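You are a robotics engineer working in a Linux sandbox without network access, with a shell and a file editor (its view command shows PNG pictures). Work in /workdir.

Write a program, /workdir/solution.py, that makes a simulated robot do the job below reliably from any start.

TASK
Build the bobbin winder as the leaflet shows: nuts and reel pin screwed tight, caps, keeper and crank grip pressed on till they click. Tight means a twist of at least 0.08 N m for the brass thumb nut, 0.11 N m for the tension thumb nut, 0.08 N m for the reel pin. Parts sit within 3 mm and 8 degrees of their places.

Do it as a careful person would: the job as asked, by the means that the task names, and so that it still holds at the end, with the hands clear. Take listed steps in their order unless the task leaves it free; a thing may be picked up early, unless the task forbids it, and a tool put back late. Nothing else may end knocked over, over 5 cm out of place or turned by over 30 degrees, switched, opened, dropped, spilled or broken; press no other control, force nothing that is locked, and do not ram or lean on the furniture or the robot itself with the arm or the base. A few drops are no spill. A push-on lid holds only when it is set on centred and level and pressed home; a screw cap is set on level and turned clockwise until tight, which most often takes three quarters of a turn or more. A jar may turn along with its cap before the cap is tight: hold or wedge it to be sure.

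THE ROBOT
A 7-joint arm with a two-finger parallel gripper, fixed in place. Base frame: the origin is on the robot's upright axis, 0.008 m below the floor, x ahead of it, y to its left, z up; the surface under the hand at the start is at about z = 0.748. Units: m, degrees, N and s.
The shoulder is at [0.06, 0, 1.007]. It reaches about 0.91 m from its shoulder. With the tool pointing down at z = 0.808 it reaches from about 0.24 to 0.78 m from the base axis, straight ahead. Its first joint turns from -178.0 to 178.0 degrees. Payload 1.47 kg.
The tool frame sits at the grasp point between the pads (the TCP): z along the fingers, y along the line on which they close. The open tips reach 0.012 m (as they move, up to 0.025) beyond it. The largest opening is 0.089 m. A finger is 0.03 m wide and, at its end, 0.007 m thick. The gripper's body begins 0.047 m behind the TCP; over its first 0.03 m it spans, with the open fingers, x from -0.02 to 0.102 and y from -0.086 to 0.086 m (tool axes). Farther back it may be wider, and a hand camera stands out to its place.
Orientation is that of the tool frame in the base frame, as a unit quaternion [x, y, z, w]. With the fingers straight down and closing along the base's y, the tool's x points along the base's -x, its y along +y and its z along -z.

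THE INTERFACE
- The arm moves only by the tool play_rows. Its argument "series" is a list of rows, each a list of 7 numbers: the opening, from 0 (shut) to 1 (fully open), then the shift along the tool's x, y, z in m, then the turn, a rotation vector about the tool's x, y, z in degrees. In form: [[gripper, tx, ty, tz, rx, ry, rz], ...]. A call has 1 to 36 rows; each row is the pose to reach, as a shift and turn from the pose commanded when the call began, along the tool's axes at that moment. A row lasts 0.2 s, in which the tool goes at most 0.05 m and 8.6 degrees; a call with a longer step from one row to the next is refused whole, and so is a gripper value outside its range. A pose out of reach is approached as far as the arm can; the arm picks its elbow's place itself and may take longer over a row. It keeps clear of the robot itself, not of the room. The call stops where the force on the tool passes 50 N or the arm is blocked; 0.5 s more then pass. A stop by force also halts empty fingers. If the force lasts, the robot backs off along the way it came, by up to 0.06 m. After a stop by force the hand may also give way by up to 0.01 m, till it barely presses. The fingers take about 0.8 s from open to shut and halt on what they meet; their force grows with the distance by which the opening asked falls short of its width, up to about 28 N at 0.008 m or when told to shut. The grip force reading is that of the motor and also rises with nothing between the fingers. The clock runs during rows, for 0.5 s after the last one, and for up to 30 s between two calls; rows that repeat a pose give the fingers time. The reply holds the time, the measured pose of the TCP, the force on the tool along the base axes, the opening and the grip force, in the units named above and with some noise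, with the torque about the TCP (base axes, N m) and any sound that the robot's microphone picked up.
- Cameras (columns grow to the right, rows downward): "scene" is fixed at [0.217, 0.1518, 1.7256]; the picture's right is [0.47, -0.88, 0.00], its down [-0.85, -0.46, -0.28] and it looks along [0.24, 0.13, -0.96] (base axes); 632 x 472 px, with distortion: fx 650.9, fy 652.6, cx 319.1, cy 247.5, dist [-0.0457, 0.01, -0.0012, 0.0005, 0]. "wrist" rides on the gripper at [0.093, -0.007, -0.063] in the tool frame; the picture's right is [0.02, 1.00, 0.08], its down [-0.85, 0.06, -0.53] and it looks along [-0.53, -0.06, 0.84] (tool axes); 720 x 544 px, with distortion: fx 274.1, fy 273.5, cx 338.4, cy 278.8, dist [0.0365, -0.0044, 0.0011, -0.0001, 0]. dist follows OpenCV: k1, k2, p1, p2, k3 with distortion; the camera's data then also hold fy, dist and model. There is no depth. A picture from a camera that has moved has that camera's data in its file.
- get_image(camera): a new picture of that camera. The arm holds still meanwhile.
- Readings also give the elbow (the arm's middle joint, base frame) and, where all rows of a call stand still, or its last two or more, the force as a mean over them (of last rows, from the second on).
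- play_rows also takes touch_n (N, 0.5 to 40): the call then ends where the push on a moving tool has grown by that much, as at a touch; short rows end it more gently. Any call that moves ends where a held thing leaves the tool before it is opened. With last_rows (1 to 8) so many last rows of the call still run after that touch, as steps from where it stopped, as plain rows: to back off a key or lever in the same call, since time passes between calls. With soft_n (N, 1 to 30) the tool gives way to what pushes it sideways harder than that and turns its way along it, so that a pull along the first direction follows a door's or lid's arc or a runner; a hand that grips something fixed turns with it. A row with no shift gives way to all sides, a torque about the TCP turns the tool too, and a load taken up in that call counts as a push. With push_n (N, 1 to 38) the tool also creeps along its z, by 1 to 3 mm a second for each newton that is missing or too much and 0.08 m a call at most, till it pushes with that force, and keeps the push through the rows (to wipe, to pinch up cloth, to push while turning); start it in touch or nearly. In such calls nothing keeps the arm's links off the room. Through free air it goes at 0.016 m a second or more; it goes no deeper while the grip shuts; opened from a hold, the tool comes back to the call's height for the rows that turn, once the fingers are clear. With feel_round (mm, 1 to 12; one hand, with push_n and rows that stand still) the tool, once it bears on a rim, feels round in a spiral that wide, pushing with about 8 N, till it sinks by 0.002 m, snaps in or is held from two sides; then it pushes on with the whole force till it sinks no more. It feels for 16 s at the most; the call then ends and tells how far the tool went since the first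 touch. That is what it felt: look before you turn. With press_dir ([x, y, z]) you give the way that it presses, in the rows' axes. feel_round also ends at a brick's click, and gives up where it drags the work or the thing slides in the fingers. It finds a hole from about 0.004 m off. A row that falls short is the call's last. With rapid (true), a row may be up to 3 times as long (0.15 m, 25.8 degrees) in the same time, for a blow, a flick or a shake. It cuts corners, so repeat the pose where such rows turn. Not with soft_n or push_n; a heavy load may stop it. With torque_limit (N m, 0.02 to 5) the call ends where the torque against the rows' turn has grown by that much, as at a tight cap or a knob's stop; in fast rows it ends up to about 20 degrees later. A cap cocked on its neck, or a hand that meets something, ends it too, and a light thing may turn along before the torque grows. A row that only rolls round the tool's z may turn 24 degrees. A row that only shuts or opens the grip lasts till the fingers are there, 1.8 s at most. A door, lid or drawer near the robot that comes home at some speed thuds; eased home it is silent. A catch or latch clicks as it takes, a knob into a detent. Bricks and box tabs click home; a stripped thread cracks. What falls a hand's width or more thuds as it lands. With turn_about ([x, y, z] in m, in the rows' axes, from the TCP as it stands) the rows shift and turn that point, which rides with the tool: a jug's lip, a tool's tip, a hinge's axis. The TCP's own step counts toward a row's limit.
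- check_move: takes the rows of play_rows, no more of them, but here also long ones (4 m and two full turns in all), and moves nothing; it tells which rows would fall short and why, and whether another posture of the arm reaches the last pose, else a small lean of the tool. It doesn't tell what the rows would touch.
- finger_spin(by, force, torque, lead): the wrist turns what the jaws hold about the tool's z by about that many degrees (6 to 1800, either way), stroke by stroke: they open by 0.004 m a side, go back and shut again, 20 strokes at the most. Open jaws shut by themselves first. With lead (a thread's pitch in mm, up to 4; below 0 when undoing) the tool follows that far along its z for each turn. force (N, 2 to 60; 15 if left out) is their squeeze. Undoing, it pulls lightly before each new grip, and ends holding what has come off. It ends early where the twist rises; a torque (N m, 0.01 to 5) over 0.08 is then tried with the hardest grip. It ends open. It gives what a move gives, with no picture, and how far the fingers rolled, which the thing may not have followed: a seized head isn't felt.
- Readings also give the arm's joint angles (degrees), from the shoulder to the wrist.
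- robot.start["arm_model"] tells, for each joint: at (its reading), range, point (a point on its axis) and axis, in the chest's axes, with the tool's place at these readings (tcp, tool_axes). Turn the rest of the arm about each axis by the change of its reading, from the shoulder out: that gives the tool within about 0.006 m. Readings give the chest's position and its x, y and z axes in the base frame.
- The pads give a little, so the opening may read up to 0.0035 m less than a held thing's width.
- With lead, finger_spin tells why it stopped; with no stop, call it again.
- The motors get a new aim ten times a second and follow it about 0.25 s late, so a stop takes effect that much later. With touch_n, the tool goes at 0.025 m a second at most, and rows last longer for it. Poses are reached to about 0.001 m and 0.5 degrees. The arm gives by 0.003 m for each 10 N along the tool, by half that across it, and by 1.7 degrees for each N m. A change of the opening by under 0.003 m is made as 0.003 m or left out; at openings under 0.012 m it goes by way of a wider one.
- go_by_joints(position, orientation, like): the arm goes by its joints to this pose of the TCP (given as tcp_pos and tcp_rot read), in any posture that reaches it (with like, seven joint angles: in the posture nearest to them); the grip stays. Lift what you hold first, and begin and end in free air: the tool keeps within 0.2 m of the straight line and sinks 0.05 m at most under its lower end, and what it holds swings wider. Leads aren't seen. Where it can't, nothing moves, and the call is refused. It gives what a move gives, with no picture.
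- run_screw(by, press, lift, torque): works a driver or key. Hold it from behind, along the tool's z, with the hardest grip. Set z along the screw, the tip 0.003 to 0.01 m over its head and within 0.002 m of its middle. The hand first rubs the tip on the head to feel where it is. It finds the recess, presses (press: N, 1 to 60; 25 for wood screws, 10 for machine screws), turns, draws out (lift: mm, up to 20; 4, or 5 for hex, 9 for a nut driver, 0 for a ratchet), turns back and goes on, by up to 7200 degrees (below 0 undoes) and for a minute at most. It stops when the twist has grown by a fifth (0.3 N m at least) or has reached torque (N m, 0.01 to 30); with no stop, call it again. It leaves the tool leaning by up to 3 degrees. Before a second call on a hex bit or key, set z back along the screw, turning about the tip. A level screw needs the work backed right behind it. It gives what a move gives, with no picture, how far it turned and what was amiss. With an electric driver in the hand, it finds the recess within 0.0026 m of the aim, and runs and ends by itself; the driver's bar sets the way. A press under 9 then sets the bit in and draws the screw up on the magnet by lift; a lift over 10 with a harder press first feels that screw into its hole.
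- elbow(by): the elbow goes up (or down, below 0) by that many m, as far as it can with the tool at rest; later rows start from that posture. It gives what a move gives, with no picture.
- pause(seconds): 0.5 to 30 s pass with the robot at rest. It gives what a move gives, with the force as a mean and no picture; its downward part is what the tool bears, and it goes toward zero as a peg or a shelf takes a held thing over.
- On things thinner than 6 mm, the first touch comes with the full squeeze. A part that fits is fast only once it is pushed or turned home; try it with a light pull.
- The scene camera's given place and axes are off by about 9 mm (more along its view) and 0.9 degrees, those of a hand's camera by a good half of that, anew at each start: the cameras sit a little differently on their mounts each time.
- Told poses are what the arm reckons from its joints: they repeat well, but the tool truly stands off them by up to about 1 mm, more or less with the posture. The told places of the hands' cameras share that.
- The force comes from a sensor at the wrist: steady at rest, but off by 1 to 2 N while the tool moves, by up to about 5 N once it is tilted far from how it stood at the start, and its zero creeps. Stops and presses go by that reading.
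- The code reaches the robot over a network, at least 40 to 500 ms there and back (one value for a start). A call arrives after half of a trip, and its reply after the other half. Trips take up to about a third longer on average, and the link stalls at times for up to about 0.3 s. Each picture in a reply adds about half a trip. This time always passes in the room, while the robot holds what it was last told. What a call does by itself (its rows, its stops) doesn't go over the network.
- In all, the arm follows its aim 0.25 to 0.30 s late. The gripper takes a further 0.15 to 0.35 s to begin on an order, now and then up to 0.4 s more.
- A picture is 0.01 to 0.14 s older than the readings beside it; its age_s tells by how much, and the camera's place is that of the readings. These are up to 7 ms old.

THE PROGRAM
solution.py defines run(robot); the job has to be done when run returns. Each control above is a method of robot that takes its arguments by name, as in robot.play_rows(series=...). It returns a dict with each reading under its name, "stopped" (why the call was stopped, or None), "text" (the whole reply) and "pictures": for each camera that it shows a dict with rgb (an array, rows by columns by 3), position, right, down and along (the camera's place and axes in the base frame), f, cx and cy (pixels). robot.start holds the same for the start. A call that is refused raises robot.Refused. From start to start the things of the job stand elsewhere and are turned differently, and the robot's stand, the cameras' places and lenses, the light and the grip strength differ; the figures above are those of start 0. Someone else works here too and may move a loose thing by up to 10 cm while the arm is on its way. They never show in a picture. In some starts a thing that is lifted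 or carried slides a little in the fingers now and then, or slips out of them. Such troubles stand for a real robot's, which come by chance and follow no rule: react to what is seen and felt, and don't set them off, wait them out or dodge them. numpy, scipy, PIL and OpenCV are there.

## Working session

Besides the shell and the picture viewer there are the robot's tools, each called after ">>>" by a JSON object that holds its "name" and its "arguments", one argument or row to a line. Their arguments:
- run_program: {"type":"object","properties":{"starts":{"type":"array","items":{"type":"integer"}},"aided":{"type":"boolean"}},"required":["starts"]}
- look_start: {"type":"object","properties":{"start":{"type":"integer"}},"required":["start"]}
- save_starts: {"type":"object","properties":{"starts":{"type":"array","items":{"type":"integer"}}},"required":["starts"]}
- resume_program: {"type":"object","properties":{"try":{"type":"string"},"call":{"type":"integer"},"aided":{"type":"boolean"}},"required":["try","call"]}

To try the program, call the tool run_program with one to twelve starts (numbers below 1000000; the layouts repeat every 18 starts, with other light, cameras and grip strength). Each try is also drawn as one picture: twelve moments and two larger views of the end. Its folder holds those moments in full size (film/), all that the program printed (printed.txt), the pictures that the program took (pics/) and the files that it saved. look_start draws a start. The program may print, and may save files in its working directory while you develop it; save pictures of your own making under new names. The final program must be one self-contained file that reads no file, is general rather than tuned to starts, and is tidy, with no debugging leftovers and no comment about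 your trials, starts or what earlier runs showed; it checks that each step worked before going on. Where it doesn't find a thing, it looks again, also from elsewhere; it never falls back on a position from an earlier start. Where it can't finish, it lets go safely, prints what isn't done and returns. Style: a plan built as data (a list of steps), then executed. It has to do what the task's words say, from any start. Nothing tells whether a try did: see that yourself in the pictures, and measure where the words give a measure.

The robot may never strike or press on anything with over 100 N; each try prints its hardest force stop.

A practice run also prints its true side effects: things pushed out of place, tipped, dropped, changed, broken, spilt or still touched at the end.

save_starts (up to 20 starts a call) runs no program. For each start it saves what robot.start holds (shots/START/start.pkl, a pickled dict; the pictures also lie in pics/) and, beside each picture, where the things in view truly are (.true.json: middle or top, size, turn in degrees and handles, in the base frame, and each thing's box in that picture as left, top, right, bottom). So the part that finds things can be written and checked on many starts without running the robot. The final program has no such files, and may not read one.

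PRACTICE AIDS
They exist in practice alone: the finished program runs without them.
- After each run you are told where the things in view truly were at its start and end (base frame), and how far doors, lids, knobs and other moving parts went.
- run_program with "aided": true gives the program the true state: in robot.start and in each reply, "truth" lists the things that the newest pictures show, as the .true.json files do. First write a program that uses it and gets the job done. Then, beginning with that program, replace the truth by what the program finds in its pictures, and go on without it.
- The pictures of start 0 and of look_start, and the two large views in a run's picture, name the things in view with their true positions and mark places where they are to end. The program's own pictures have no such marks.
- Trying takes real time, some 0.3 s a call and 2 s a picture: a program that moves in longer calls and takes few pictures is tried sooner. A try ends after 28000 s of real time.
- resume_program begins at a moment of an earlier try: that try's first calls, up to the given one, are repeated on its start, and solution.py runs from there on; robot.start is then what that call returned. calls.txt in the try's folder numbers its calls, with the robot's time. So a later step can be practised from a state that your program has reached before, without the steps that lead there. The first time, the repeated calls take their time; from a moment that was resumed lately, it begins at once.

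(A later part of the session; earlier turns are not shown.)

>>> {"name": "run_program", "arguments": {
  "starts": [0],
  "aided": true
}}

```text
start 0: the program ran to its end; ended at 35 s after 32 calls; force stops 0; side effects: none; picture: runs/002_start0/film.png
truly, at the start (base frame, m): winder base middle [0.467, 0.29, 0.774], turned -34.0 degrees; spacer collar middle [0.394, 0.24, 0.752], turned -127.0 degrees; spacer collar middle [0.491, 0.424, 0.752], turned 7.0 degrees; spacer collar middle [0.485, 0.377, 0.752], turned 163.0 degrees; hand wheel middle [0.348, 0.512, 0.767], turned -33.0 degrees; idler wheel middle [0.379, 0.446, 0.761], turned -25.0 degrees; spindle pulley middle [0.325, 0.232, 0.764], turned 177.0 degrees; bobbin middle [0.322, 0.308, 0.754], turned -35.0 degrees; tension disc middle [0.524, 0.107, 0.763], turned 135.0 degrees; tension disc middle [0.572, 0.056, 0.763], turned -34.0 degrees; tension spring middle [0.46, 0.144, 0.754], turned 15.0 degrees; felt washer middle [0.661, 0.137, 0.763], turned -36.0 degrees; thread reel middle [0.564, 0.326, 0.772], turned -66.0 degrees; brass thumb nut middle [0.444, 0.605, 0.753], turned -54.0 degrees; crank grip middle [0.614, 0.28, 0.755], turned 136.0 degrees; idler cap middle [0.261, 0.319, 0.76], turned 96.0 degrees
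truly, at the end (base frame, m): winder base middle [0.467, 0.29, 0.774], turned -34.0 degrees; spacer collar middle [0.394, 0.24, 0.752], turned -127.0 degrees; spacer collar middle [0.491, 0.424, 0.752], turned 7.0 degrees; spacer collar middle [0.485, 0.377, 0.752], turned 163.0 degrees; hand wheel middle [0.348, 0.512, 0.767], turned -33.0 degrees; idler wheel middle [0.379, 0.446, 0.761], turned -25.0 degrees; spindle pulley middle [0.325, 0.232, 0.764], turned 177.0 degrees; bobbin middle [0.322, 0.308, 0.754], turned -35.0 degrees; tension disc middle [0.524, 0.107, 0.763], turned 135.0 degrees; tension disc middle [0.572, 0.056, 0.763], turned -34.0 degrees; tension spring middle [0.46, 0.144, 0.754], turned 15.0 degrees; felt washer middle [0.661, 0.137, 0.763], turned -36.0 degrees; thread reel middle [0.564, 0.326, 0.772], turned -66.0 degrees; brass thumb nut middle [0.444, 0.605, 0.753], turned -54.0 degrees; crank grip middle [0.614, 0.28, 0.755], turned 136.0 degrees; idler cap middle [0.261, 0.319, 0.76], turned 96.0 degrees
here)', 'would fall short': 'row 1 (row 1: joint 1 at its end (1 is at the shoulder); short by 0.462 m and 0.0 degrees; no clear posture reaches the last pose from here)', 'truth': [{'name': 'winder base', 'centre': [0.467, 0.29, 0.774], 'size': [0.227, 0.087, 0.053], 'yaw': -34.0, 'tilt': 0, 'foot_top_z': [0.748, 0.8]}, {'name': 'spacer collar', 'centre': [0.394, 0.24, 0.752], 'size': [0.014, 0.014, 0.008], 'yaw': -127.0, 'tilt': 0, 'foot_top_z': [0.748, 0.756]}, {'name': 'spacer collar', 'centre': [0.491, 0.424, 0.752], 'size': [0.014, 0.014, 0.008], 'yaw': 7.0, 'tilt': 0, 'foot_top_z': [0.748, 0.756]}, {'name': 'spacer collar', 'centre': [0.485, 0.377, 0.752], 'size': [0.014, 0.014, 0.008], 'yaw': 163.0, 'tilt': 0, 'foot_top_z':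 [0.748, 0.756]}, {'name': 'hand wheel', 'centre': [0.348, 0.512, 0.767], 'size': [0.066, 0.066, 0.027], 'yaw': -33.0, 'tilt': 0, 'foot_top_z': [0.753, 0.78]}, {'name': 'idler wheel', 'centre': [0.379, 0.446, 0.761], 'size': [0.037, 0.037, 0.014], 'yaw': -25.0, 'tilt': 0, 'foot_top_z': [0.753, 0.768]}, {'name': 'spindle pulley', 'centre': [0.325, 0.232, 0.764], 'size': [0.019, 0.019, 0.033], 'yaw': 177.0, 'tilt': 0, 'foot_top_z': [0.748, 0.781]}, {'name': 'bobbin', 'centre': [0.322, 0.308, 0.754], 'size': [0.021, 0.021, 0.012], 'yaw': -35.0, 'tilt': 0, 'foot_top_z': [0.748, 0.76]}, {'name': 'tension disc', 'centre': [0.524, 0.107, 0.763], 'size': [0.025, 0.025, 0.003], 'yaw': 135.0, 'tilt': 0, 'foot_top_z': [0.761, 0.764]}, {'name': 'tension disc', 'centre': [0.572, 0.056, 0.763], 'size': [0.025, 0.025, 0.003], 'yaw': -34.0, 'tilt': 0, 'foot_top_z': [0.761, 0.764]}, {'name': 'tension spring', 'centre': [0.46, 0.144, 0.754], 'size': [0.013, 0.013, 0.012], 'yaw': 15.0, 'tilt': 0, 'foot_top_z': [0.748, 0.76]}, {'name': 'felt washer', 'centre': [0.661, 0.137, 0.763], 'size': [0.029, 0.029, 0.004], 'yaw': -36.0, 'tilt': 0, 'foot_top_z': [0.761, 0.765]}, {'name': 'thread reel', 'centre': [0.564, 0.326, 0.772], 'size': [0.033, 0.033, 0.049], 'yaw': -66.0, 'tilt': 0, 'foot_top_z': [0.748, 0.796]}, {'name': 'brass thumb nut', 'centre': [0.444, 0.605, 0.753], 'size': [0.019, 0.019, 0.011], 'yaw': -54.0, 'tilt': 0, 'foot_top_z': [0.748, 0.759]}, {'name': 'crank grip', 'centre': [0.614, 0.28, 0.755], 'size': [0.014, 0.014, 0.027], 'yaw': 136.0, 'tilt': 90, 'foot_top_z': [0.748, 0.762]}, {'name': 'idler cap', 'centre': [0.261, 0.319, 0.76], 'size': [0.014, 0.014, 0.012], 'yaw': 96.0, 'tilt': 0, 'foot_top_z': [0.753, 0.766]}], 'pictures': {}}
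```

```bash
cd /workdir; ls runs runs/002_start0 runs/002_start0/pics; cut -c1-330 runs/002_start0/printed.txt | grep -v "^{'name"; cat runs/002_start0/calls.txt | head -5
```

```text
runs:
002_start0

runs/002_start0:
calls.txt
film
film.png
pics
printed.txt
solution.py

runs/002_start0/pics:
000_scene.json
000_scene.png
000_wrist.json
000_wrist.png
002_wrist.json
002_wrist.png
004_wrist.json
004_wrist.png
007_wrist.json
007_wrist.png
009_wrist.json
009_wrist.png
011_wrist.json
011_wrist.png
014_wrist.json
014_wrist.png
016_wrist.json
016_wrist.png
018_wrist.json
018_wrist.png
021_wrist.json
021_wrist.png
023_wrist.json
023_wrist.png
025_wrist.json
025_wrist.png
028_wrist.json
028_wrist.png
030_wrist.json
030_wrist.png
033_wrist.json
033_wrist.png
035_wrist.json
035_wrist.png
/workdir/runs/002_start0
move [0.467 0.29  0.948] err [ 0.5  0.7 -0.1] [-0.19  0.17  0.06] None [] [143.8, -39.0, -92.2, 109.1, -40.6, 74.1, -157.6]
time_s: 1.9
tcp_pos: [0.4675, 0.2907, 0.9479]
tcp_rot: [-0.358, 0.934, 0.001, -0.002]
ft_force: [0.3, 0.2, 0.2]
wrist_torque: [-0.02, 0.0, 0.01]
gripper_width: 0.0888
grip_force: 0.0
joint angles: [143.8, -39.0, -92.2, 109.1, -40.6, 74.1, -157.6]
elbow: [0.241, -0.0669, 1.233]
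joints allow a turn about the tool's z of: [350.0, -30.0]
chest position: [0.0002, -0.0, 1.0071]
chest axes: [[1.0, 0.0001, 0.0], [-0.0001, 1.0, 0.0], [0.0, 0.0, 1.0]]
taken
move [0.412  0.4557 0.988 ] err [ 0.24 -0.74  0.  ] [ 0.02 -0.03  0.11] None [] [149.1, -24.8, -90.4, 122.3, -60.9, 34.3, -125.7]
move [0.4923 0.3666 0.988 ] err [-0.05 -0.56  0.2 ] [ 0.02 -0.03  0.11] None [] [131.9, -33.2, -86.0, 124.7, -62.2, 33.4, -139.3]
move [0.5726 0.2774 0.988 ] err [-0.15 -0.09 -0.3 ] [-0.12  0.04  0.15] None [] [124.6, -42.6, -88.7, 120.4, -61.2, 35.7, -155.5]
move [0.412  0.4557 0.868 ] err [ 0.94 -0.74  0.4 ] [ 0.19 -0.1   0.17] None [] [167.8, -34.3, -113.1, 123.9, -89.7, 30.0, -103.1]
move [0.4923 0.3666 0.868 ] err [-0.75  0.44  0.8 ] [-0.23 -0.12  0.03] None [] [151.5, -34.6, -113.4, 126.0, -86.6, 20.7, -118.9]
move [0.5726 0.2774 0.868 ] err [0.05 1.01 1.2 ] [-0.23 -0.12  0.03] None [] [139.1, -41.2, -113.6, 122.8, -77.6, 18.7, -142.3]
move [0.457 0.28  0.833] err [0.2 0.  0.1] [0.11 0.04 0.06] None [] [148.0, -40.9, -105.7, 120.2, -48.4, 57.8, -153.3]
move [0.41  0.315 0.833] err [ 0.3 -0.5 -0.2] [ 0.3  -0.13  0.16] None [] [151.5, -39.4, -103.5, 123.7, -48.1, 56.6, -146.1]
move [0.52  0.24  0.833] err [0.5 0.3 0.5] [-0.07 -0.15  0.06] None [] [147.1, -44.8, -109.5, 112.3, -49.4, 60.8, -161.7]
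move [0.35  0.47  0.833] err [ 12.  -14.9   0.1] [-0.11 -0.04  0.06] None [] [175.5, -70.8, -93.3, 103.4, -71.9, 82.5, -124.8]
move [0.32  0.24  0.833] err [ 10.8 -15.1   0.4] [ 0.04 -0.11  0.06] None [] [125.8, -73.5, -79.1, 144.9, -71.8, 82.6, -130.9]
move [0.41  0.17  0.833] err [ 10.9 -14.8   0.1] [ 0.04 -0.11  0.06] None [] [116.9, -75.5, -81.6, 136.7, -74.0, 85.0, -147.9]
move [0.53  0.08  0.833] err [ 11.3 -15.1  -0.5] [-0.11 -0.04  0.16] None [] [116.7, -77.1, -86.1, 117.2, -76.6, 87.5, -167.8]
move [0.63  0.18  0.878] err [ 11.7 -14.9   0.3] [-0.04  0.11  0.16] None [] [146.0, -73.0, -89.9, 84.7, -72.9, 91.7, -170.9]
move [0.467 0.29  0.948] err [ 10.7 -15.6  -0.1] [ 0.15 -0.07  0.06] None [] [145.0, -66.4, -77.4, 106.8, -63.9, 94.3, -146.5]
{'stopped': None, 'text': 'would fall short: row 1 (row 1: joint 1 at its end (1 is at the shoulder); short by 0.462 m and 0.0 degrees; no clear posture reaches the last pose from here)', 'would fall short': 'row 1 (row 1: joint 1 at its end (1 is at the shoulder); short by 0.462 m and 0.0 degrees; no clear posture reaches the l
1 1.9 s play_rows
2 2.1 s get_image
3 4.1 s play_rows
4 4.3 s get_image
5 6.1 s play_rows
```

```bash
cd /workdir; cat > mont.py <<'E'
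import sys,cv2,numpy as np,glob
# usage: mont.py out cols scale [crop=x0,y0,x1,y1] [rot] files...
out,cols,sc=sys.argv[1],int(sys.argv[2]),float(sys.argv[3]); fs=sys.argv[4:]
crop=None;rot=False
while fs[0].startswith('crop=') or fs[0]=='rot':
    if fs[0]=='rot': rot=True
    else: crop=list(map(int,fs[0][5:].split(',')))
    fs=fs[1:]
ims=[]
for f in fs:
    im=cv2.imread(f)
    if crop: im=im[crop[1]:crop[3],crop[0]:crop[2]]
    if rot: im=im[::-1,::-1]
    im=cv2.resize(im,None,fx=sc,fy=sc,interpolation=cv2.INTER_CUBIC if sc>1 else cv2.INTER_AREA)
    cv2.putText(im,f.split('/')[-1][:-4],(3,14),0,.5,(0,255,255),1); ims.append(im)
while len(ims)%cols: ims.append(ims[0]*0)
cv2.imwrite(out,np.vstack([np.hstack(ims[i:i+cols]) for i in range(0,len(ims),cols)]))
E
P=runs/002_start0/pics; python3 mont.py v/a.png 2 1.35 rot $P/004_wrist.png $P/009_wrist.png $P/011_wrist.png $P/016_wrist.png;  python3 mont.py v/b.png 2 1.35 rot $P/018_wrist.png $P/025_wrist.png $P/028_wrist.png $P/030_wrist.png; python3 mont.py v/c.png 2 1.35 rot $P/033_wrist.png $P/035_wrist.png $P/023_wrist.png $P/002_wrist.png
```

```text
(no output)
```

View /workdir/v/a.png

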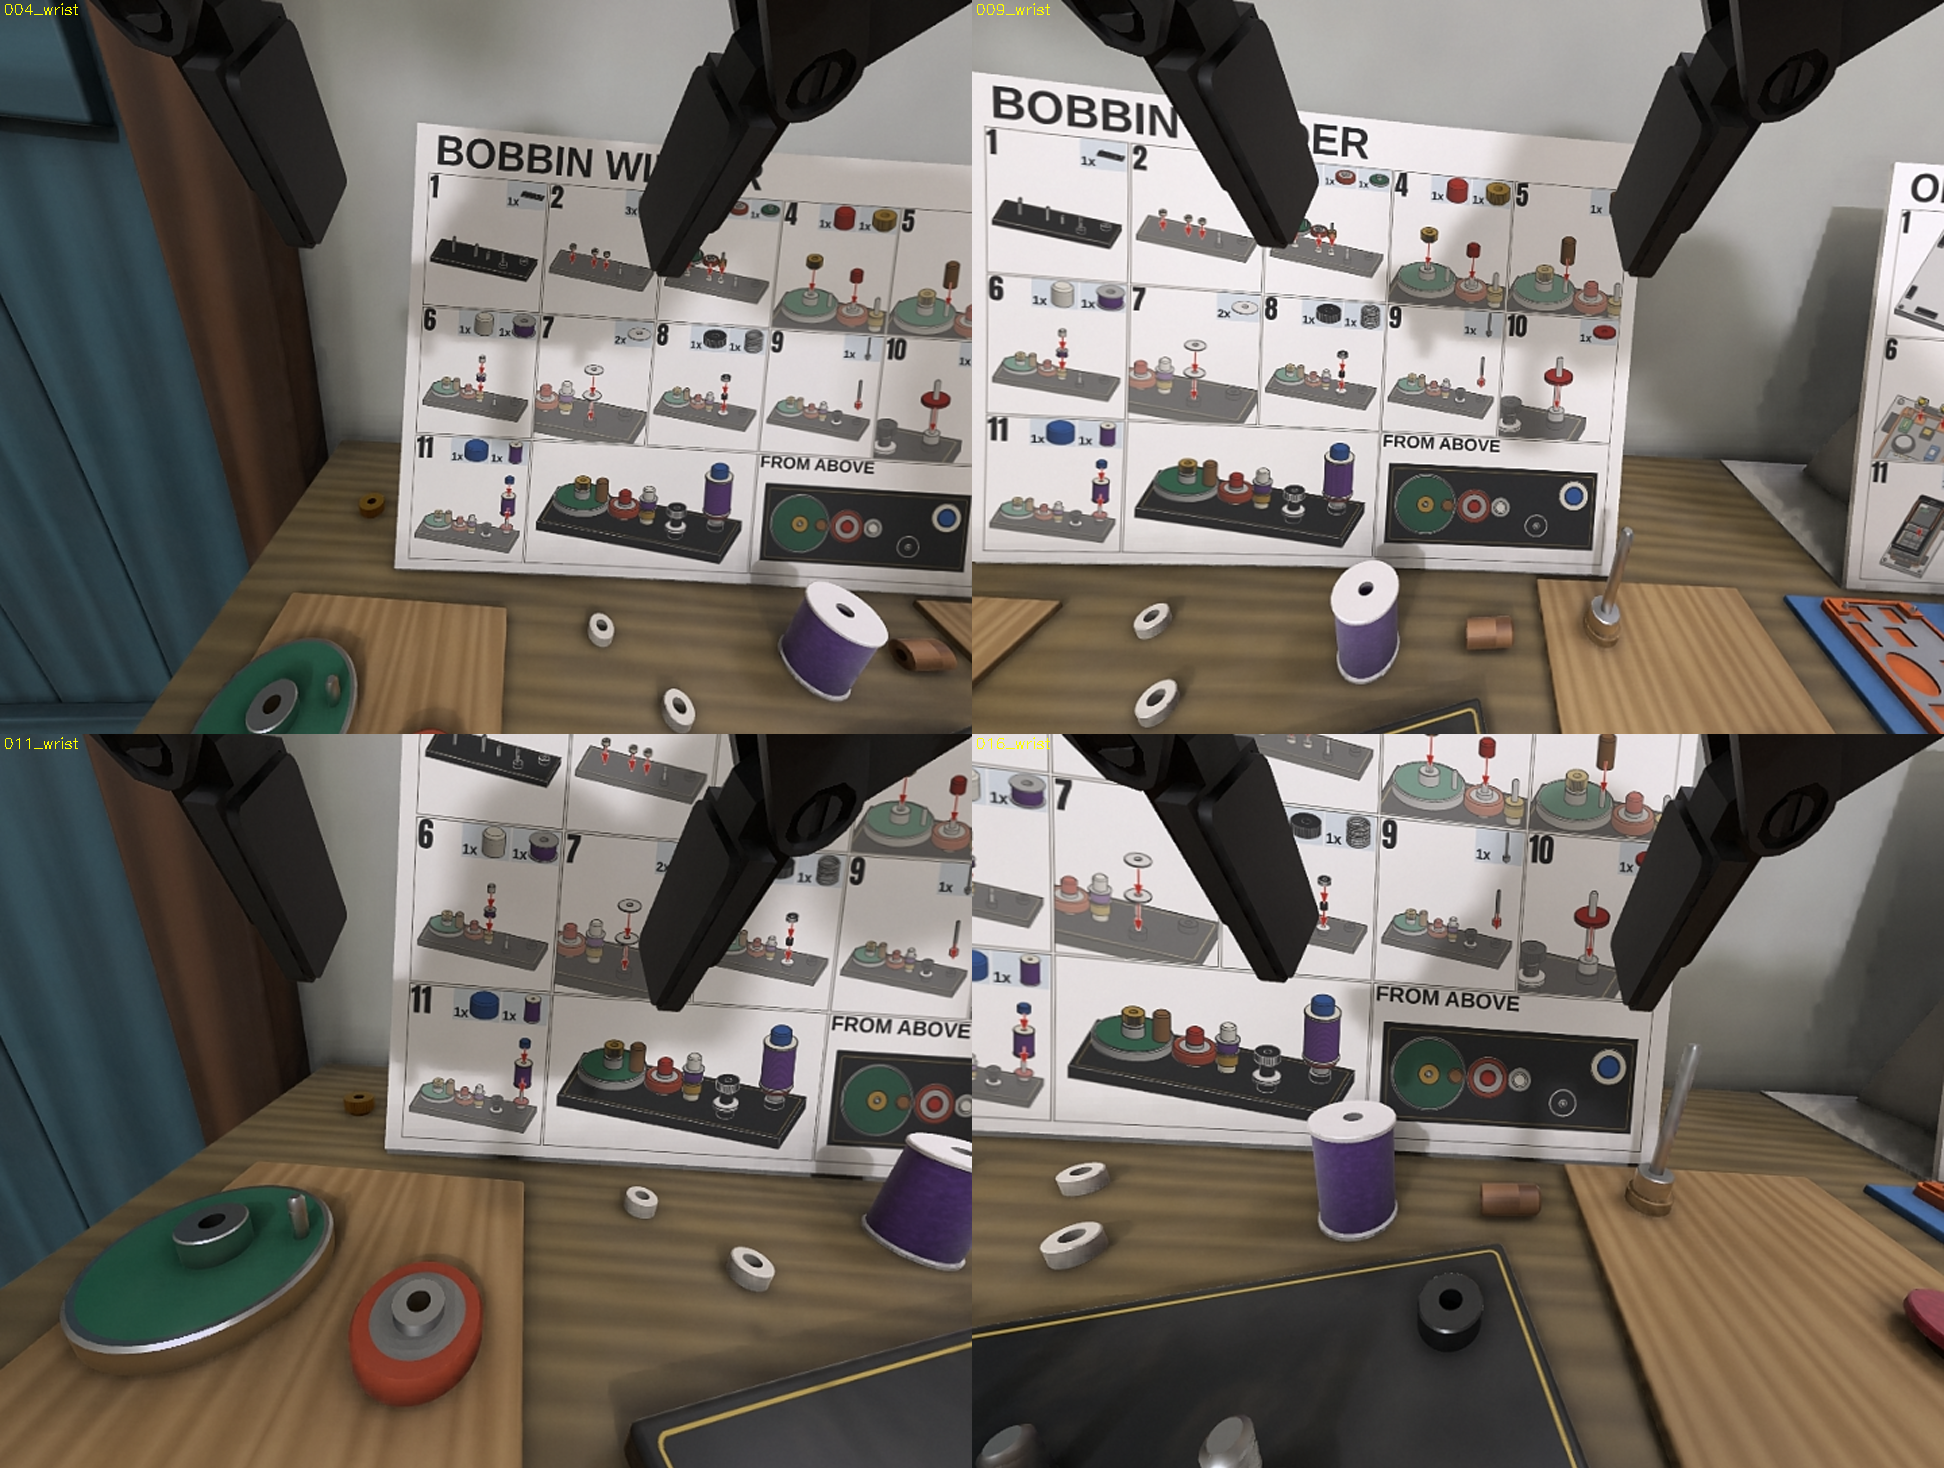

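View /workdir/v/b.png

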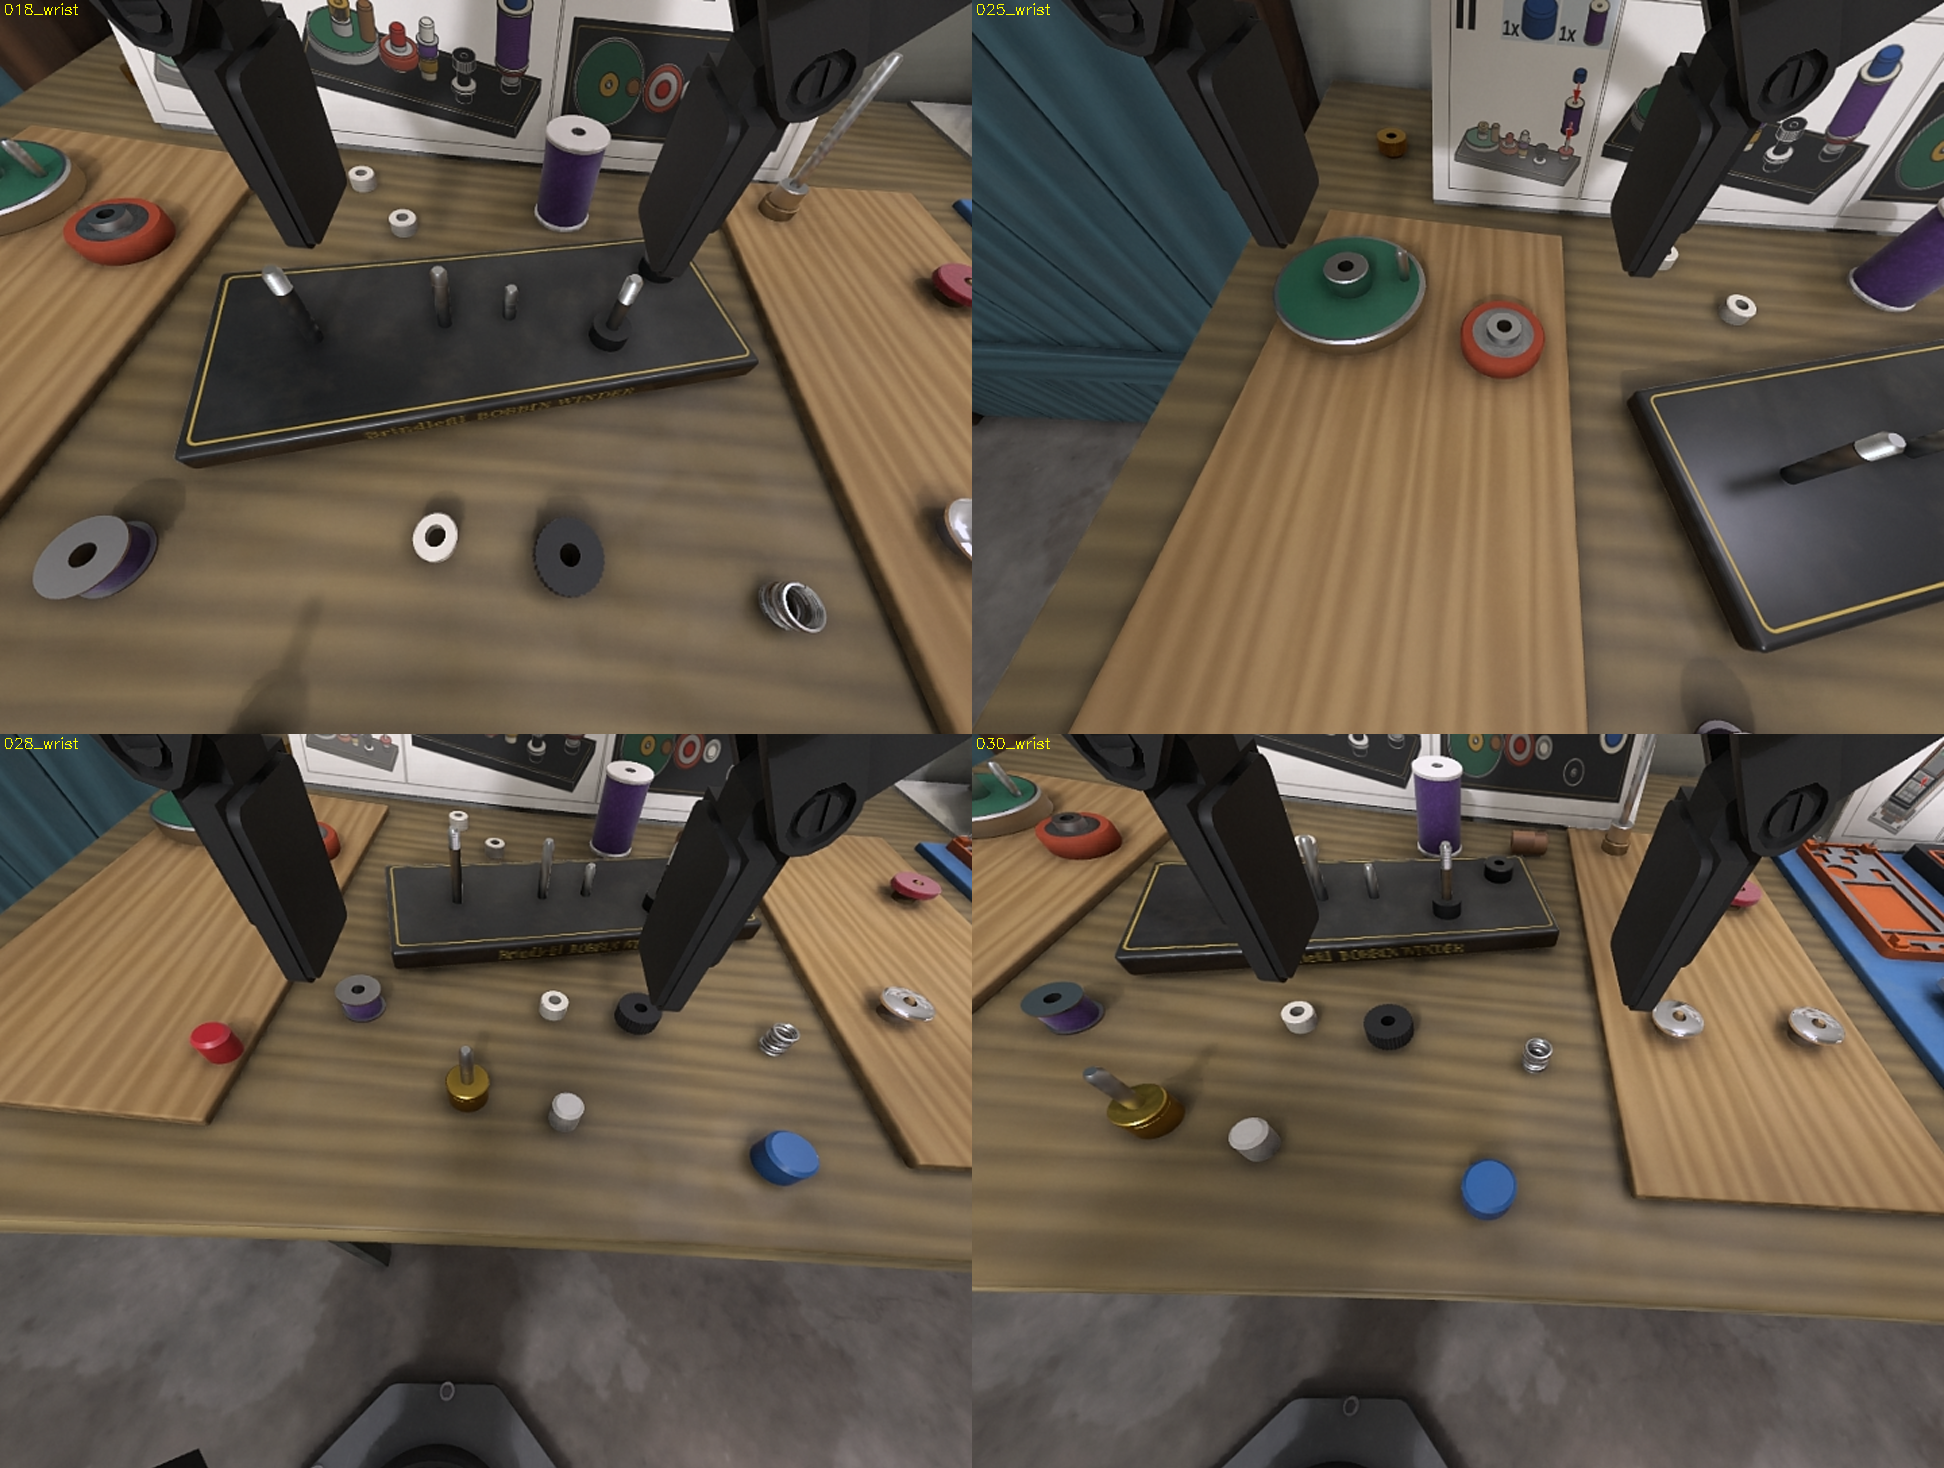

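View /workdir/v/c.png

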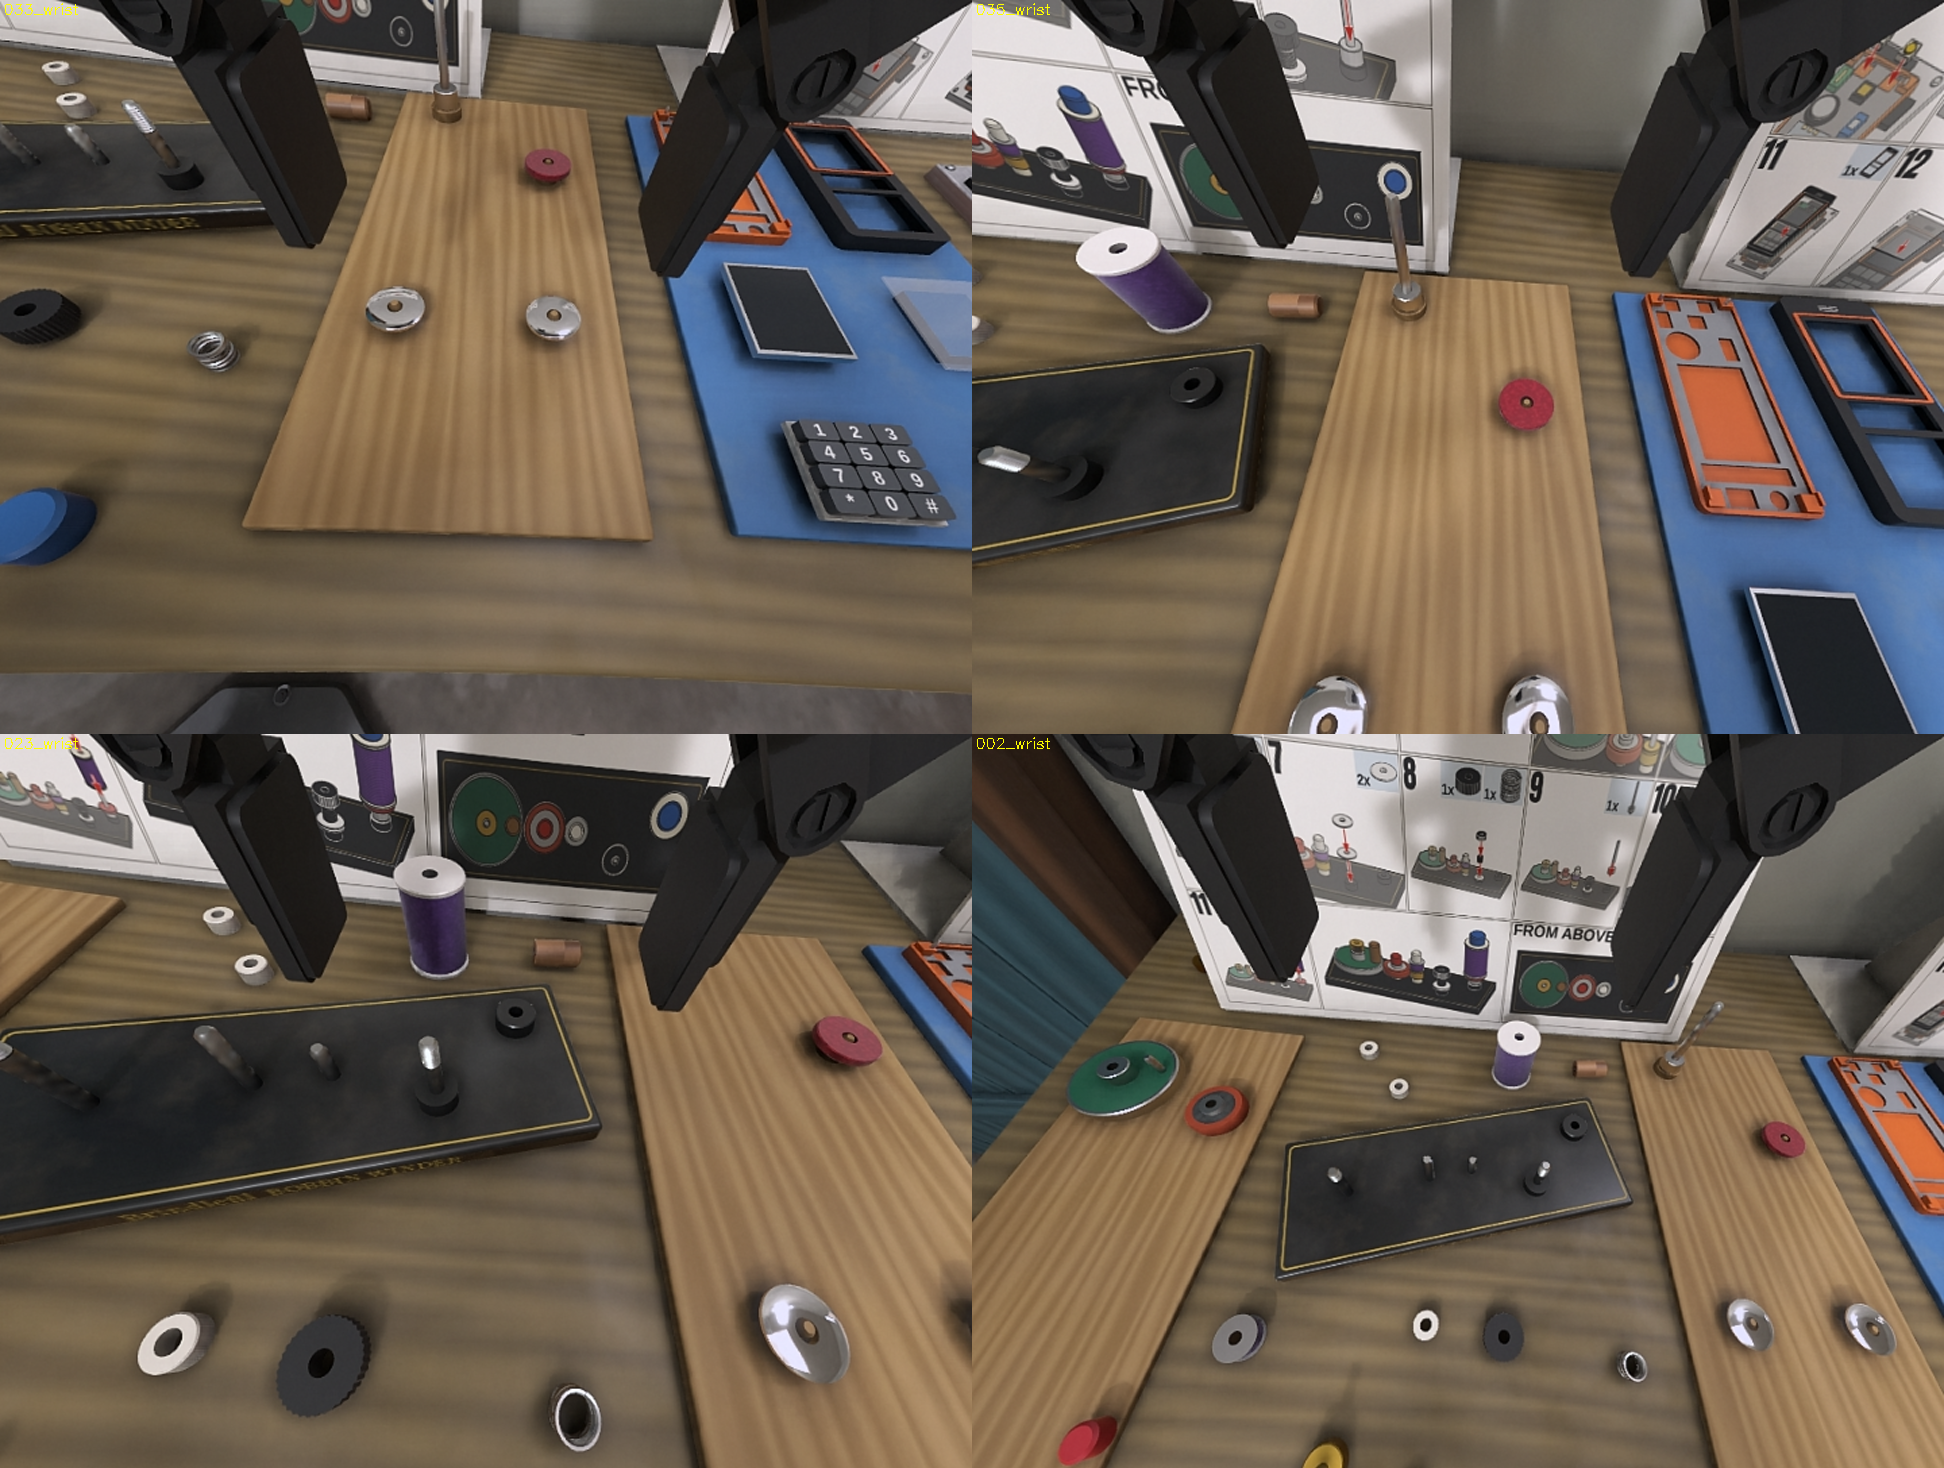

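```bash
cd /workdir; cat > t1.py <<'E'
import pickle,json,numpy as np,cv2
from scipy.spatial.transform import Rotation as Rot
np.set_printoptions(precision=3,suppress=True,linewidth=200)
for i in range(18):
    d=pickle.load(open(f'shots/{i}/start.pkl','rb')); w=d['pictures']['wrist']
    R=Rot.from_quat(d['tcp_rot']).as_matrix()
    T={}
    for t in json.load(open(f'shots/{i}/pics/000_scene.true.json'))['things']: T.setdefault(t['name'],[]).append(t)
    L=T['winder base'][0]['size'][0]
    a,b=[np.array(t['centre']) for t in T['tension disc']]
    print(i,R.T@(w['position']-d['tcp_pos']),R.T@w['along'],R.T@w['right'],w['dist'][:2],w['rgb'].shape[:2],w['model'],round(T['hand wheel'][0]['size'][0]/L,3),round(T['thread reel'][0]['size'][2]/L,3),np.degrees(np.arctan2(*(b-a)[1::-1])).round()+90, np.linalg.norm(a-b).round(3))
ims=[]
for i,(x0,y0) in {11:(100,0),13:(400,50),15:(170,0)}.items():
    im=pickle.load(open(f'shots/{i}/start.pkl','rb'))['pictures']['scene']['rgb']
    ims.append(cv2.resize(im[y0:y0+250,x0:x0+230],None,fx=2.5,fy=2.5,interpolation=cv2.INTER_CUBIC))
cv2.imwrite('v/a.png',np.hstack(ims)[:,:,::-1])
E
python3 t1.py
```

```text
0 [ 0.094 -0.006 -0.063] [-0.533 -0.055  0.845] [0.02  0.997 0.078] [ 0.036 -0.004] (544, 720) radial 0.291 0.216 43.0 0.07
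1 [ 0.09   0.006 -0.063] [-0.467 -0.003  0.884] [0.013 1.    0.01 ] [ 0.062 -0.016] (544, 720) radial 0.289 0.213 46.0 0.07
2 [ 0.093 -0.001 -0.06 ] [-0.487 -0.052  0.872] [-0.063  0.998  0.025] [ 0.063 -0.011] (544, 720) radial 0.292 0.213 -2.0 0.067
3 [ 0.094 -0.001 -0.059] [-0.479  0.036  0.877] [-0.021  0.998 -0.053] [ 0.052 -0.012] (544, 720) radial 0.289 0.213 46.0 0.07
4 [ 0.093  0.001 -0.064] [-0.474 -0.013  0.88 ] [-0.026  1.     0.001] [ 0.02  -0.005] (544, 720) radial 0.294 0.213 41.0 0.066
5 [ 0.089 -0.001 -0.059] [-0.514  0.051  0.856] [ 0.054  0.998 -0.027] [ 0.07  -0.006] (544, 720) radial 0.291 0.214 39.0 0.064
6 [ 0.089 -0.001 -0.063] [-0.465  0.042  0.884] [ 0.074  0.997 -0.009] [ 0.06  -0.011] (544, 720) radial 0.289 0.213 56.0 0.069
7 [ 0.093 -0.002 -0.061] [-0.456 -0.009  0.89 ] [-0.072  0.997 -0.026] [ 0.072 -0.029] (544, 720) radial 0.293 0.214 1.0 0.071
8 [ 0.095  0.    -0.061] [-0.455  0.06   0.888] [ 0.081  0.996 -0.026] [ 0.026 -0.018] (544, 720) radial 0.289 0.213 3.0 0.069
9 [ 0.089  0.    -0.062] [-0.467  0.067  0.881] [-0.051  0.993 -0.102] [ 0.075 -0.022] (544, 720) radial 0.29 0.213 51.0 0.063
10 [ 0.094 -0.003 -0.063] [-0.45  -0.022  0.893] [0.078 0.995 0.063] [ 0.049 -0.016] (544, 720) radial 0.288 0.212 2.0 0.063
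11 [ 0.09   0.004 -0.061] [-0.483  0.031  0.875] [-0.026  0.998 -0.05 ] [ 0.064 -0.017] (544, 720) radial 0.289 0.213 47.0 0.07
12 [ 0.092  0.004 -0.064] [-0.526 -0.005  0.851] [0.01  1.    0.012] [ 0.078 -0.009] (544, 720) radial 0.29 0.213 51.0 0.065
13 [ 0.085  0.003 -0.058] [-0.59  -0.025  0.807] [-0.048  0.999 -0.004] [ 0.044 -0.006] (544, 720) radial 0.292 0.212 -1.0 0.07
14 [ 0.094 -0.002 -0.062] [-0.557 -0.001  0.831] [0.082 0.995 0.056] [ 0.091 -0.023] (544, 720) radial 0.293 0.214 4.0 0.071
15 [ 0.088 -0.001 -0.06 ] [-0.53   0.065  0.846] [ 0.008  0.997 -0.072] [ 0.07  -0.015] (544, 720) radial 0.292 0.213 1.0 0.067
16 [ 0.088  0.007 -0.064] [-0.458  0.018  0.889] [0.088 0.996 0.025] [ 0.017 -0.021] (544, 720) radial 0.293 0.212 44.0 0.064
17 [ 0.094  0.007 -0.064] [-0.483  0.056  0.874] [ 0.056  0.998 -0.033] [ 0.05 -0.01] (544, 720) radial 0.291 0.215 -7.0 0.068
```

View /workdir/v/a.png

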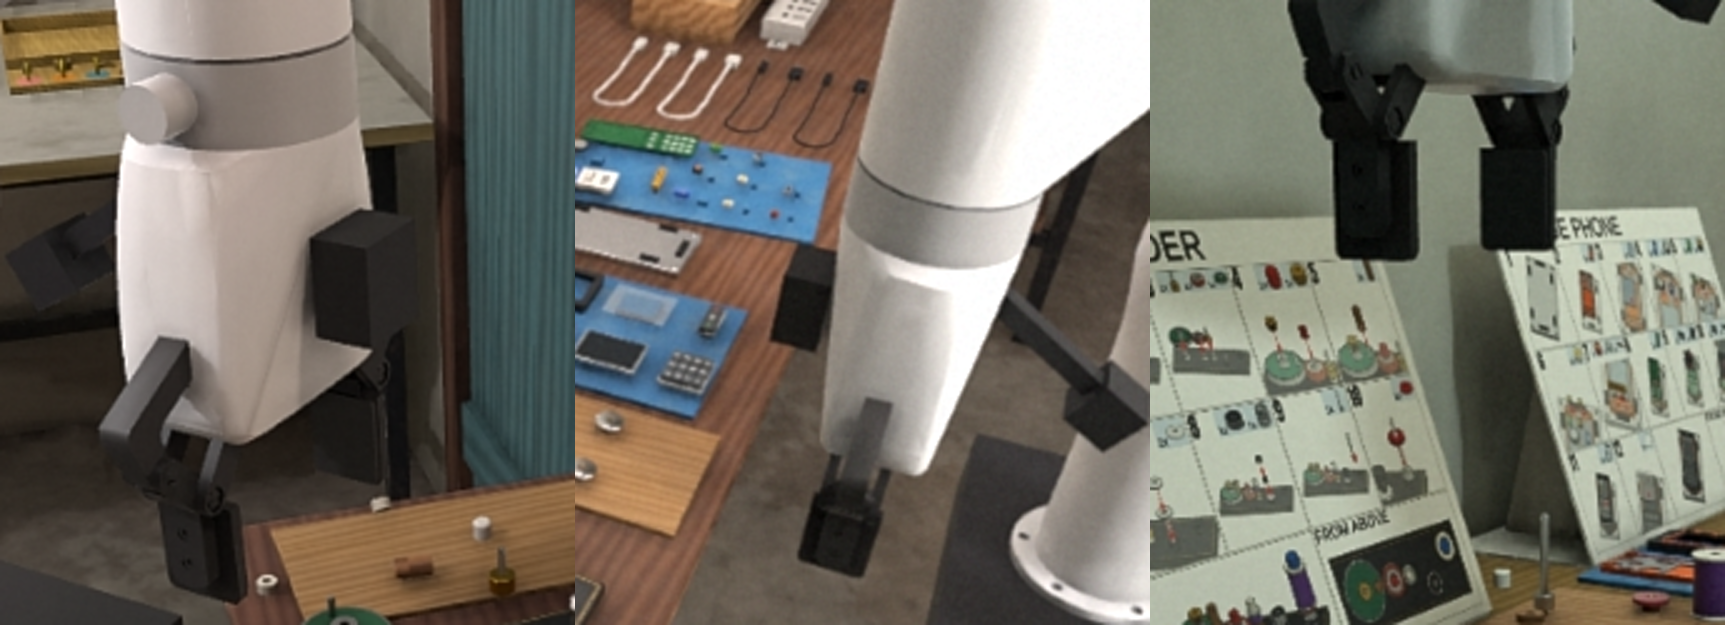

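```bash
cd /workdir; mkdir -p src; cat > src/a_head.py <<'E'
"""Builds the bobbin winder shown on the leaflet."""
import itertools
from collections import namedtuple

import cv2
import numpy as np
from scipy import ndimage
from scipy.optimize import least_squares, linear_sum_assignment
from scipy.spatial.transform import Rotation as Rot

MM = 0.001
UP = np.array([0.0, 0.0, 1.0])


def unit(v):
    v = np.asarray(v, float)
    return v / np.maximum(np.linalg.norm(v, axis=-1, keepdims=True), 1e-12)


def wrap(degrees):
    return (degrees + 180.0) % 360.0 - 180.0


def bearing(v):
    return np.degrees(np.arctan2(v[1], v[0]))


def level(heading):
    """The horizontal unit vector with that heading."""
    return np.array([np.cos(np.radians(heading)), np.sin(np.radians(heading)), 0.0])


def turn(axis, degrees):
    return Rot.from_rotvec(np.asarray(axis, float) * np.radians(degrees)).as_matrix()


def facing(heading, pitch=0.0):
    """Tool axes with the fingers down and the camera looking toward the heading; pitch swings the fingers that way."""
    return turn(UP, heading) @ turn([0, 1, 0], 180.0 - pitch)
E
cat > src/b_kin.py <<'E'


class Chain:
    """Kinematics of the arm, for many postures at once. Angles are in degrees."""

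    def __init__(self, start):
        model = start["arm_model"]
        chest = np.array(start["chest position"])
        self.rest = np.array(model["at"])
        self.limits = np.array(model["range"])
        self.points = np.array(model["point"]) + chest
        self.axes = unit(model["axis"])
        self.tcp = np.array(model["tcp"]) + chest
        self.tool = Rot.from_matrix(np.array(model["tool_axes"]).T).as_matrix()

    def forward(self, q):
        """Tool positions and axes, and each joint's point and axis."""
        change = np.radians(np.atleast_2d(q) - self.rest)
        R, t = np.tile(np.eye(3), (len(change), 1, 1)), np.zeros((len(change), 3))
        points, axes = [], []
        for point, axis, angle in zip(self.points, self.axes, change.T):
            points.append(R @ point + t)
            axes.append(R @ axis)
            R = R @ Rot.from_rotvec(angle[:, None] * axis).as_matrix()
            t = points[-1] - R @ point
        return R @ self.tcp + t, R @ self.tool, np.stack(points, 1), np.stack(axes, 1)

    def inverse(self, p, R):
        """Postures with the elbow straight up, and how many degrees each is from a limit (below 0: out of reach)."""
        p, R = np.reshape(p, (-1, 3)), np.reshape(R, (-1, 3, 3))
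        wrist = p - 0.25 * R[:, :, 2] - self.points[0]
        q = np.tile([0.0, 15.0, 0.0, 110.0, 0.0, 60.0, 0.0], (len(p), 1))
        q[:, 0] = bearing(wrist.T)
        q[:, 6] = wrap(q[:, 0] - bearing(R[:, :, 1].T) - 90.0)
        free = [0, 1, 3, 4, 5, 6]
        for _ in range(30):
            at, axes_now, points, axes = self.forward(q)
            miss = np.hstack([p - at, 0.3 * Rot.from_matrix(R @ axes_now.transpose(0, 2, 1)).as_rotvec()])
            if np.abs(miss).max() < 1e-5:
                break
            J = np.concatenate([np.cross(axes, at[:, None] - points), 0.3 * axes], 2)[:, free]
            step = np.linalg.solve(J @ J.transpose(0, 2, 1) + 1e-4 * np.eye(6), J @ miss[:, :, None])[:, :, 0]
            q[:, free] += np.degrees(step / np.maximum(1.0, np.abs(step).max(1, keepdims=True) / 0.4))
            q[:, 3] = np.maximum(q[:, 3], 25.0)
        q[:, 6] = wrap(q[:, 6])
        margin = np.minimum(q - self.limits[:, 0], self.limits[:, 1] - q).min(1)
        margin = np.minimum(margin, q[:, 3] - 28.0)
        return q, np.where(np.abs(miss).max(1) < 3e-4, margin, -1.0)
E
cat > x_run.py <<'E'

import pickle
def run(robot):
    np.set_printoptions(precision=2,suppress=True,linewidth=200)
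    ch=Chain(robot.start); st={'o':robot.start,'g':1.0}; shots=[]
    def pose(): return np.array(st['o']['tcp_pos']),Rot.from_quat(st['o']['tcp_rot']).as_matrix()
    def rep(tag,p,R,q,t0):
        a,B=pose(); print(tag,'dt',round(st['o']['time_s']-t0,1),'err',(a-p)*1000,Rot.from_matrix(R.T@B).as_rotvec(degrees=True),st['o']['stopped'],np.array(st['o']['joint angles']),q.round(0))
    def gj(p,R):
        q,m=ch.inverse(p,R); t0=st['o']['time_s']
        try: st['o']=robot.go_by_joints(position=list(map(float,p)),orientation=list(map(float,Rot.from_matrix(R).as_quat())),like=list(map(float,q[0])))
        except robot.Refused as e: print('refused',e,m); return
        rep('gj',p,R,q[0],t0)
    def mv(p,R,g=None,hold=0):
        a,B=pose(); t0=st['o']['time_s']
        if g is not None: st['g']=g
        d=B.T@(p-a); w=Rot.from_matrix(B.T@R).as_rotvec(degrees=True)
        n=int(max(1,np.ceil(np.linalg.norm(d)/.04),np.ceil(np.linalg.norm(w)/8)))
        st['o']=robot.play_rows(series=[[st['g'],*map(float,d*min(1,k/n)),*map(float,w*min(1,k/n))] for k in range(1,n+1+hold)])
        rep('mv',p,R,ch.inverse(p,R)[0][0],t0)
    def shot(c='wrist'):
        o=robot.get_image(camera=c)
        if not shots: print(o.keys())
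        shots.append(dict(pic=o['pictures'][c],cam=c,o={k:v for k,v in st['o'].items() if k not in('pictures','truth')}))
    T={}
    for t in robot.start['truth']: T.setdefault(t['name'],[]).append(t)
    a,b=[np.array(t['centre']) for t in T['tension disc']][:2]; H=bearing(b-a)+90
    if abs(wrap(H))>90: H=wrap(H+180)
    b=np.array(T['winder base'][0]['centre']); b[2]=T['winder base'][0]['foot_top_z'][0]
    u,v=level(H),level(H+90)
    shot()
    gj(b-0.05*u+0.27*UP,facing(H+20)); print(st['o']['text']); shot(); shot('scene')
    for h,pt,du,dv,z in [(20,0,0.02,0,.15),(60,0,0,.05,.12),(100,0,-.02,.06,.12),(140,0,-.06,.04,.15),(90,25,0,0,.12),(90,-25,0,.08,.17),(20,25,-.02,0,.12),(20,-20,.03,0,.16)]:
        mv(b+du*u+dv*v+z*UP,facing(H+h,pt),hold=2); shot()
    gj(b-0.05*u+0.2*UP,facing(H-50)); shot()
    for h,pt,du,dv,z in [(-60,0,0,-.05,.12),(-100,0,-.02,-.06,.12),(-140,0,-.06,-.04,.15),(-90,25,0,0,.12),(-90,40,0,0.1,.09),(-30,40,-0.06,0.0,.07),(-40,0,-.1,0.25,.1),(-90,0,-.1,-.25,.1),(-90,0,.1,-.25,.15),(-90,0,0,0,.15)]:
        mv(b+du*u+dv*v+z*UP,facing(H+h,pt),hold=2); shot()
    shot('scene')
    for g in (.7,.4,.2,.1,0):
        mv(b-0.05*u+0.3*v+0.09*UP,facing(H-20),g=g,hold=4); shot(); print(st['o']['gripper_width'],st['o']['grip_force'])
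    pickle.dump(dict(shots=shots,truth=T),open('shots.pkl','wb'))
E
cat src/a_head.py src/b_kin.py x_run.py > solution.py
```

```text
(no output)
```

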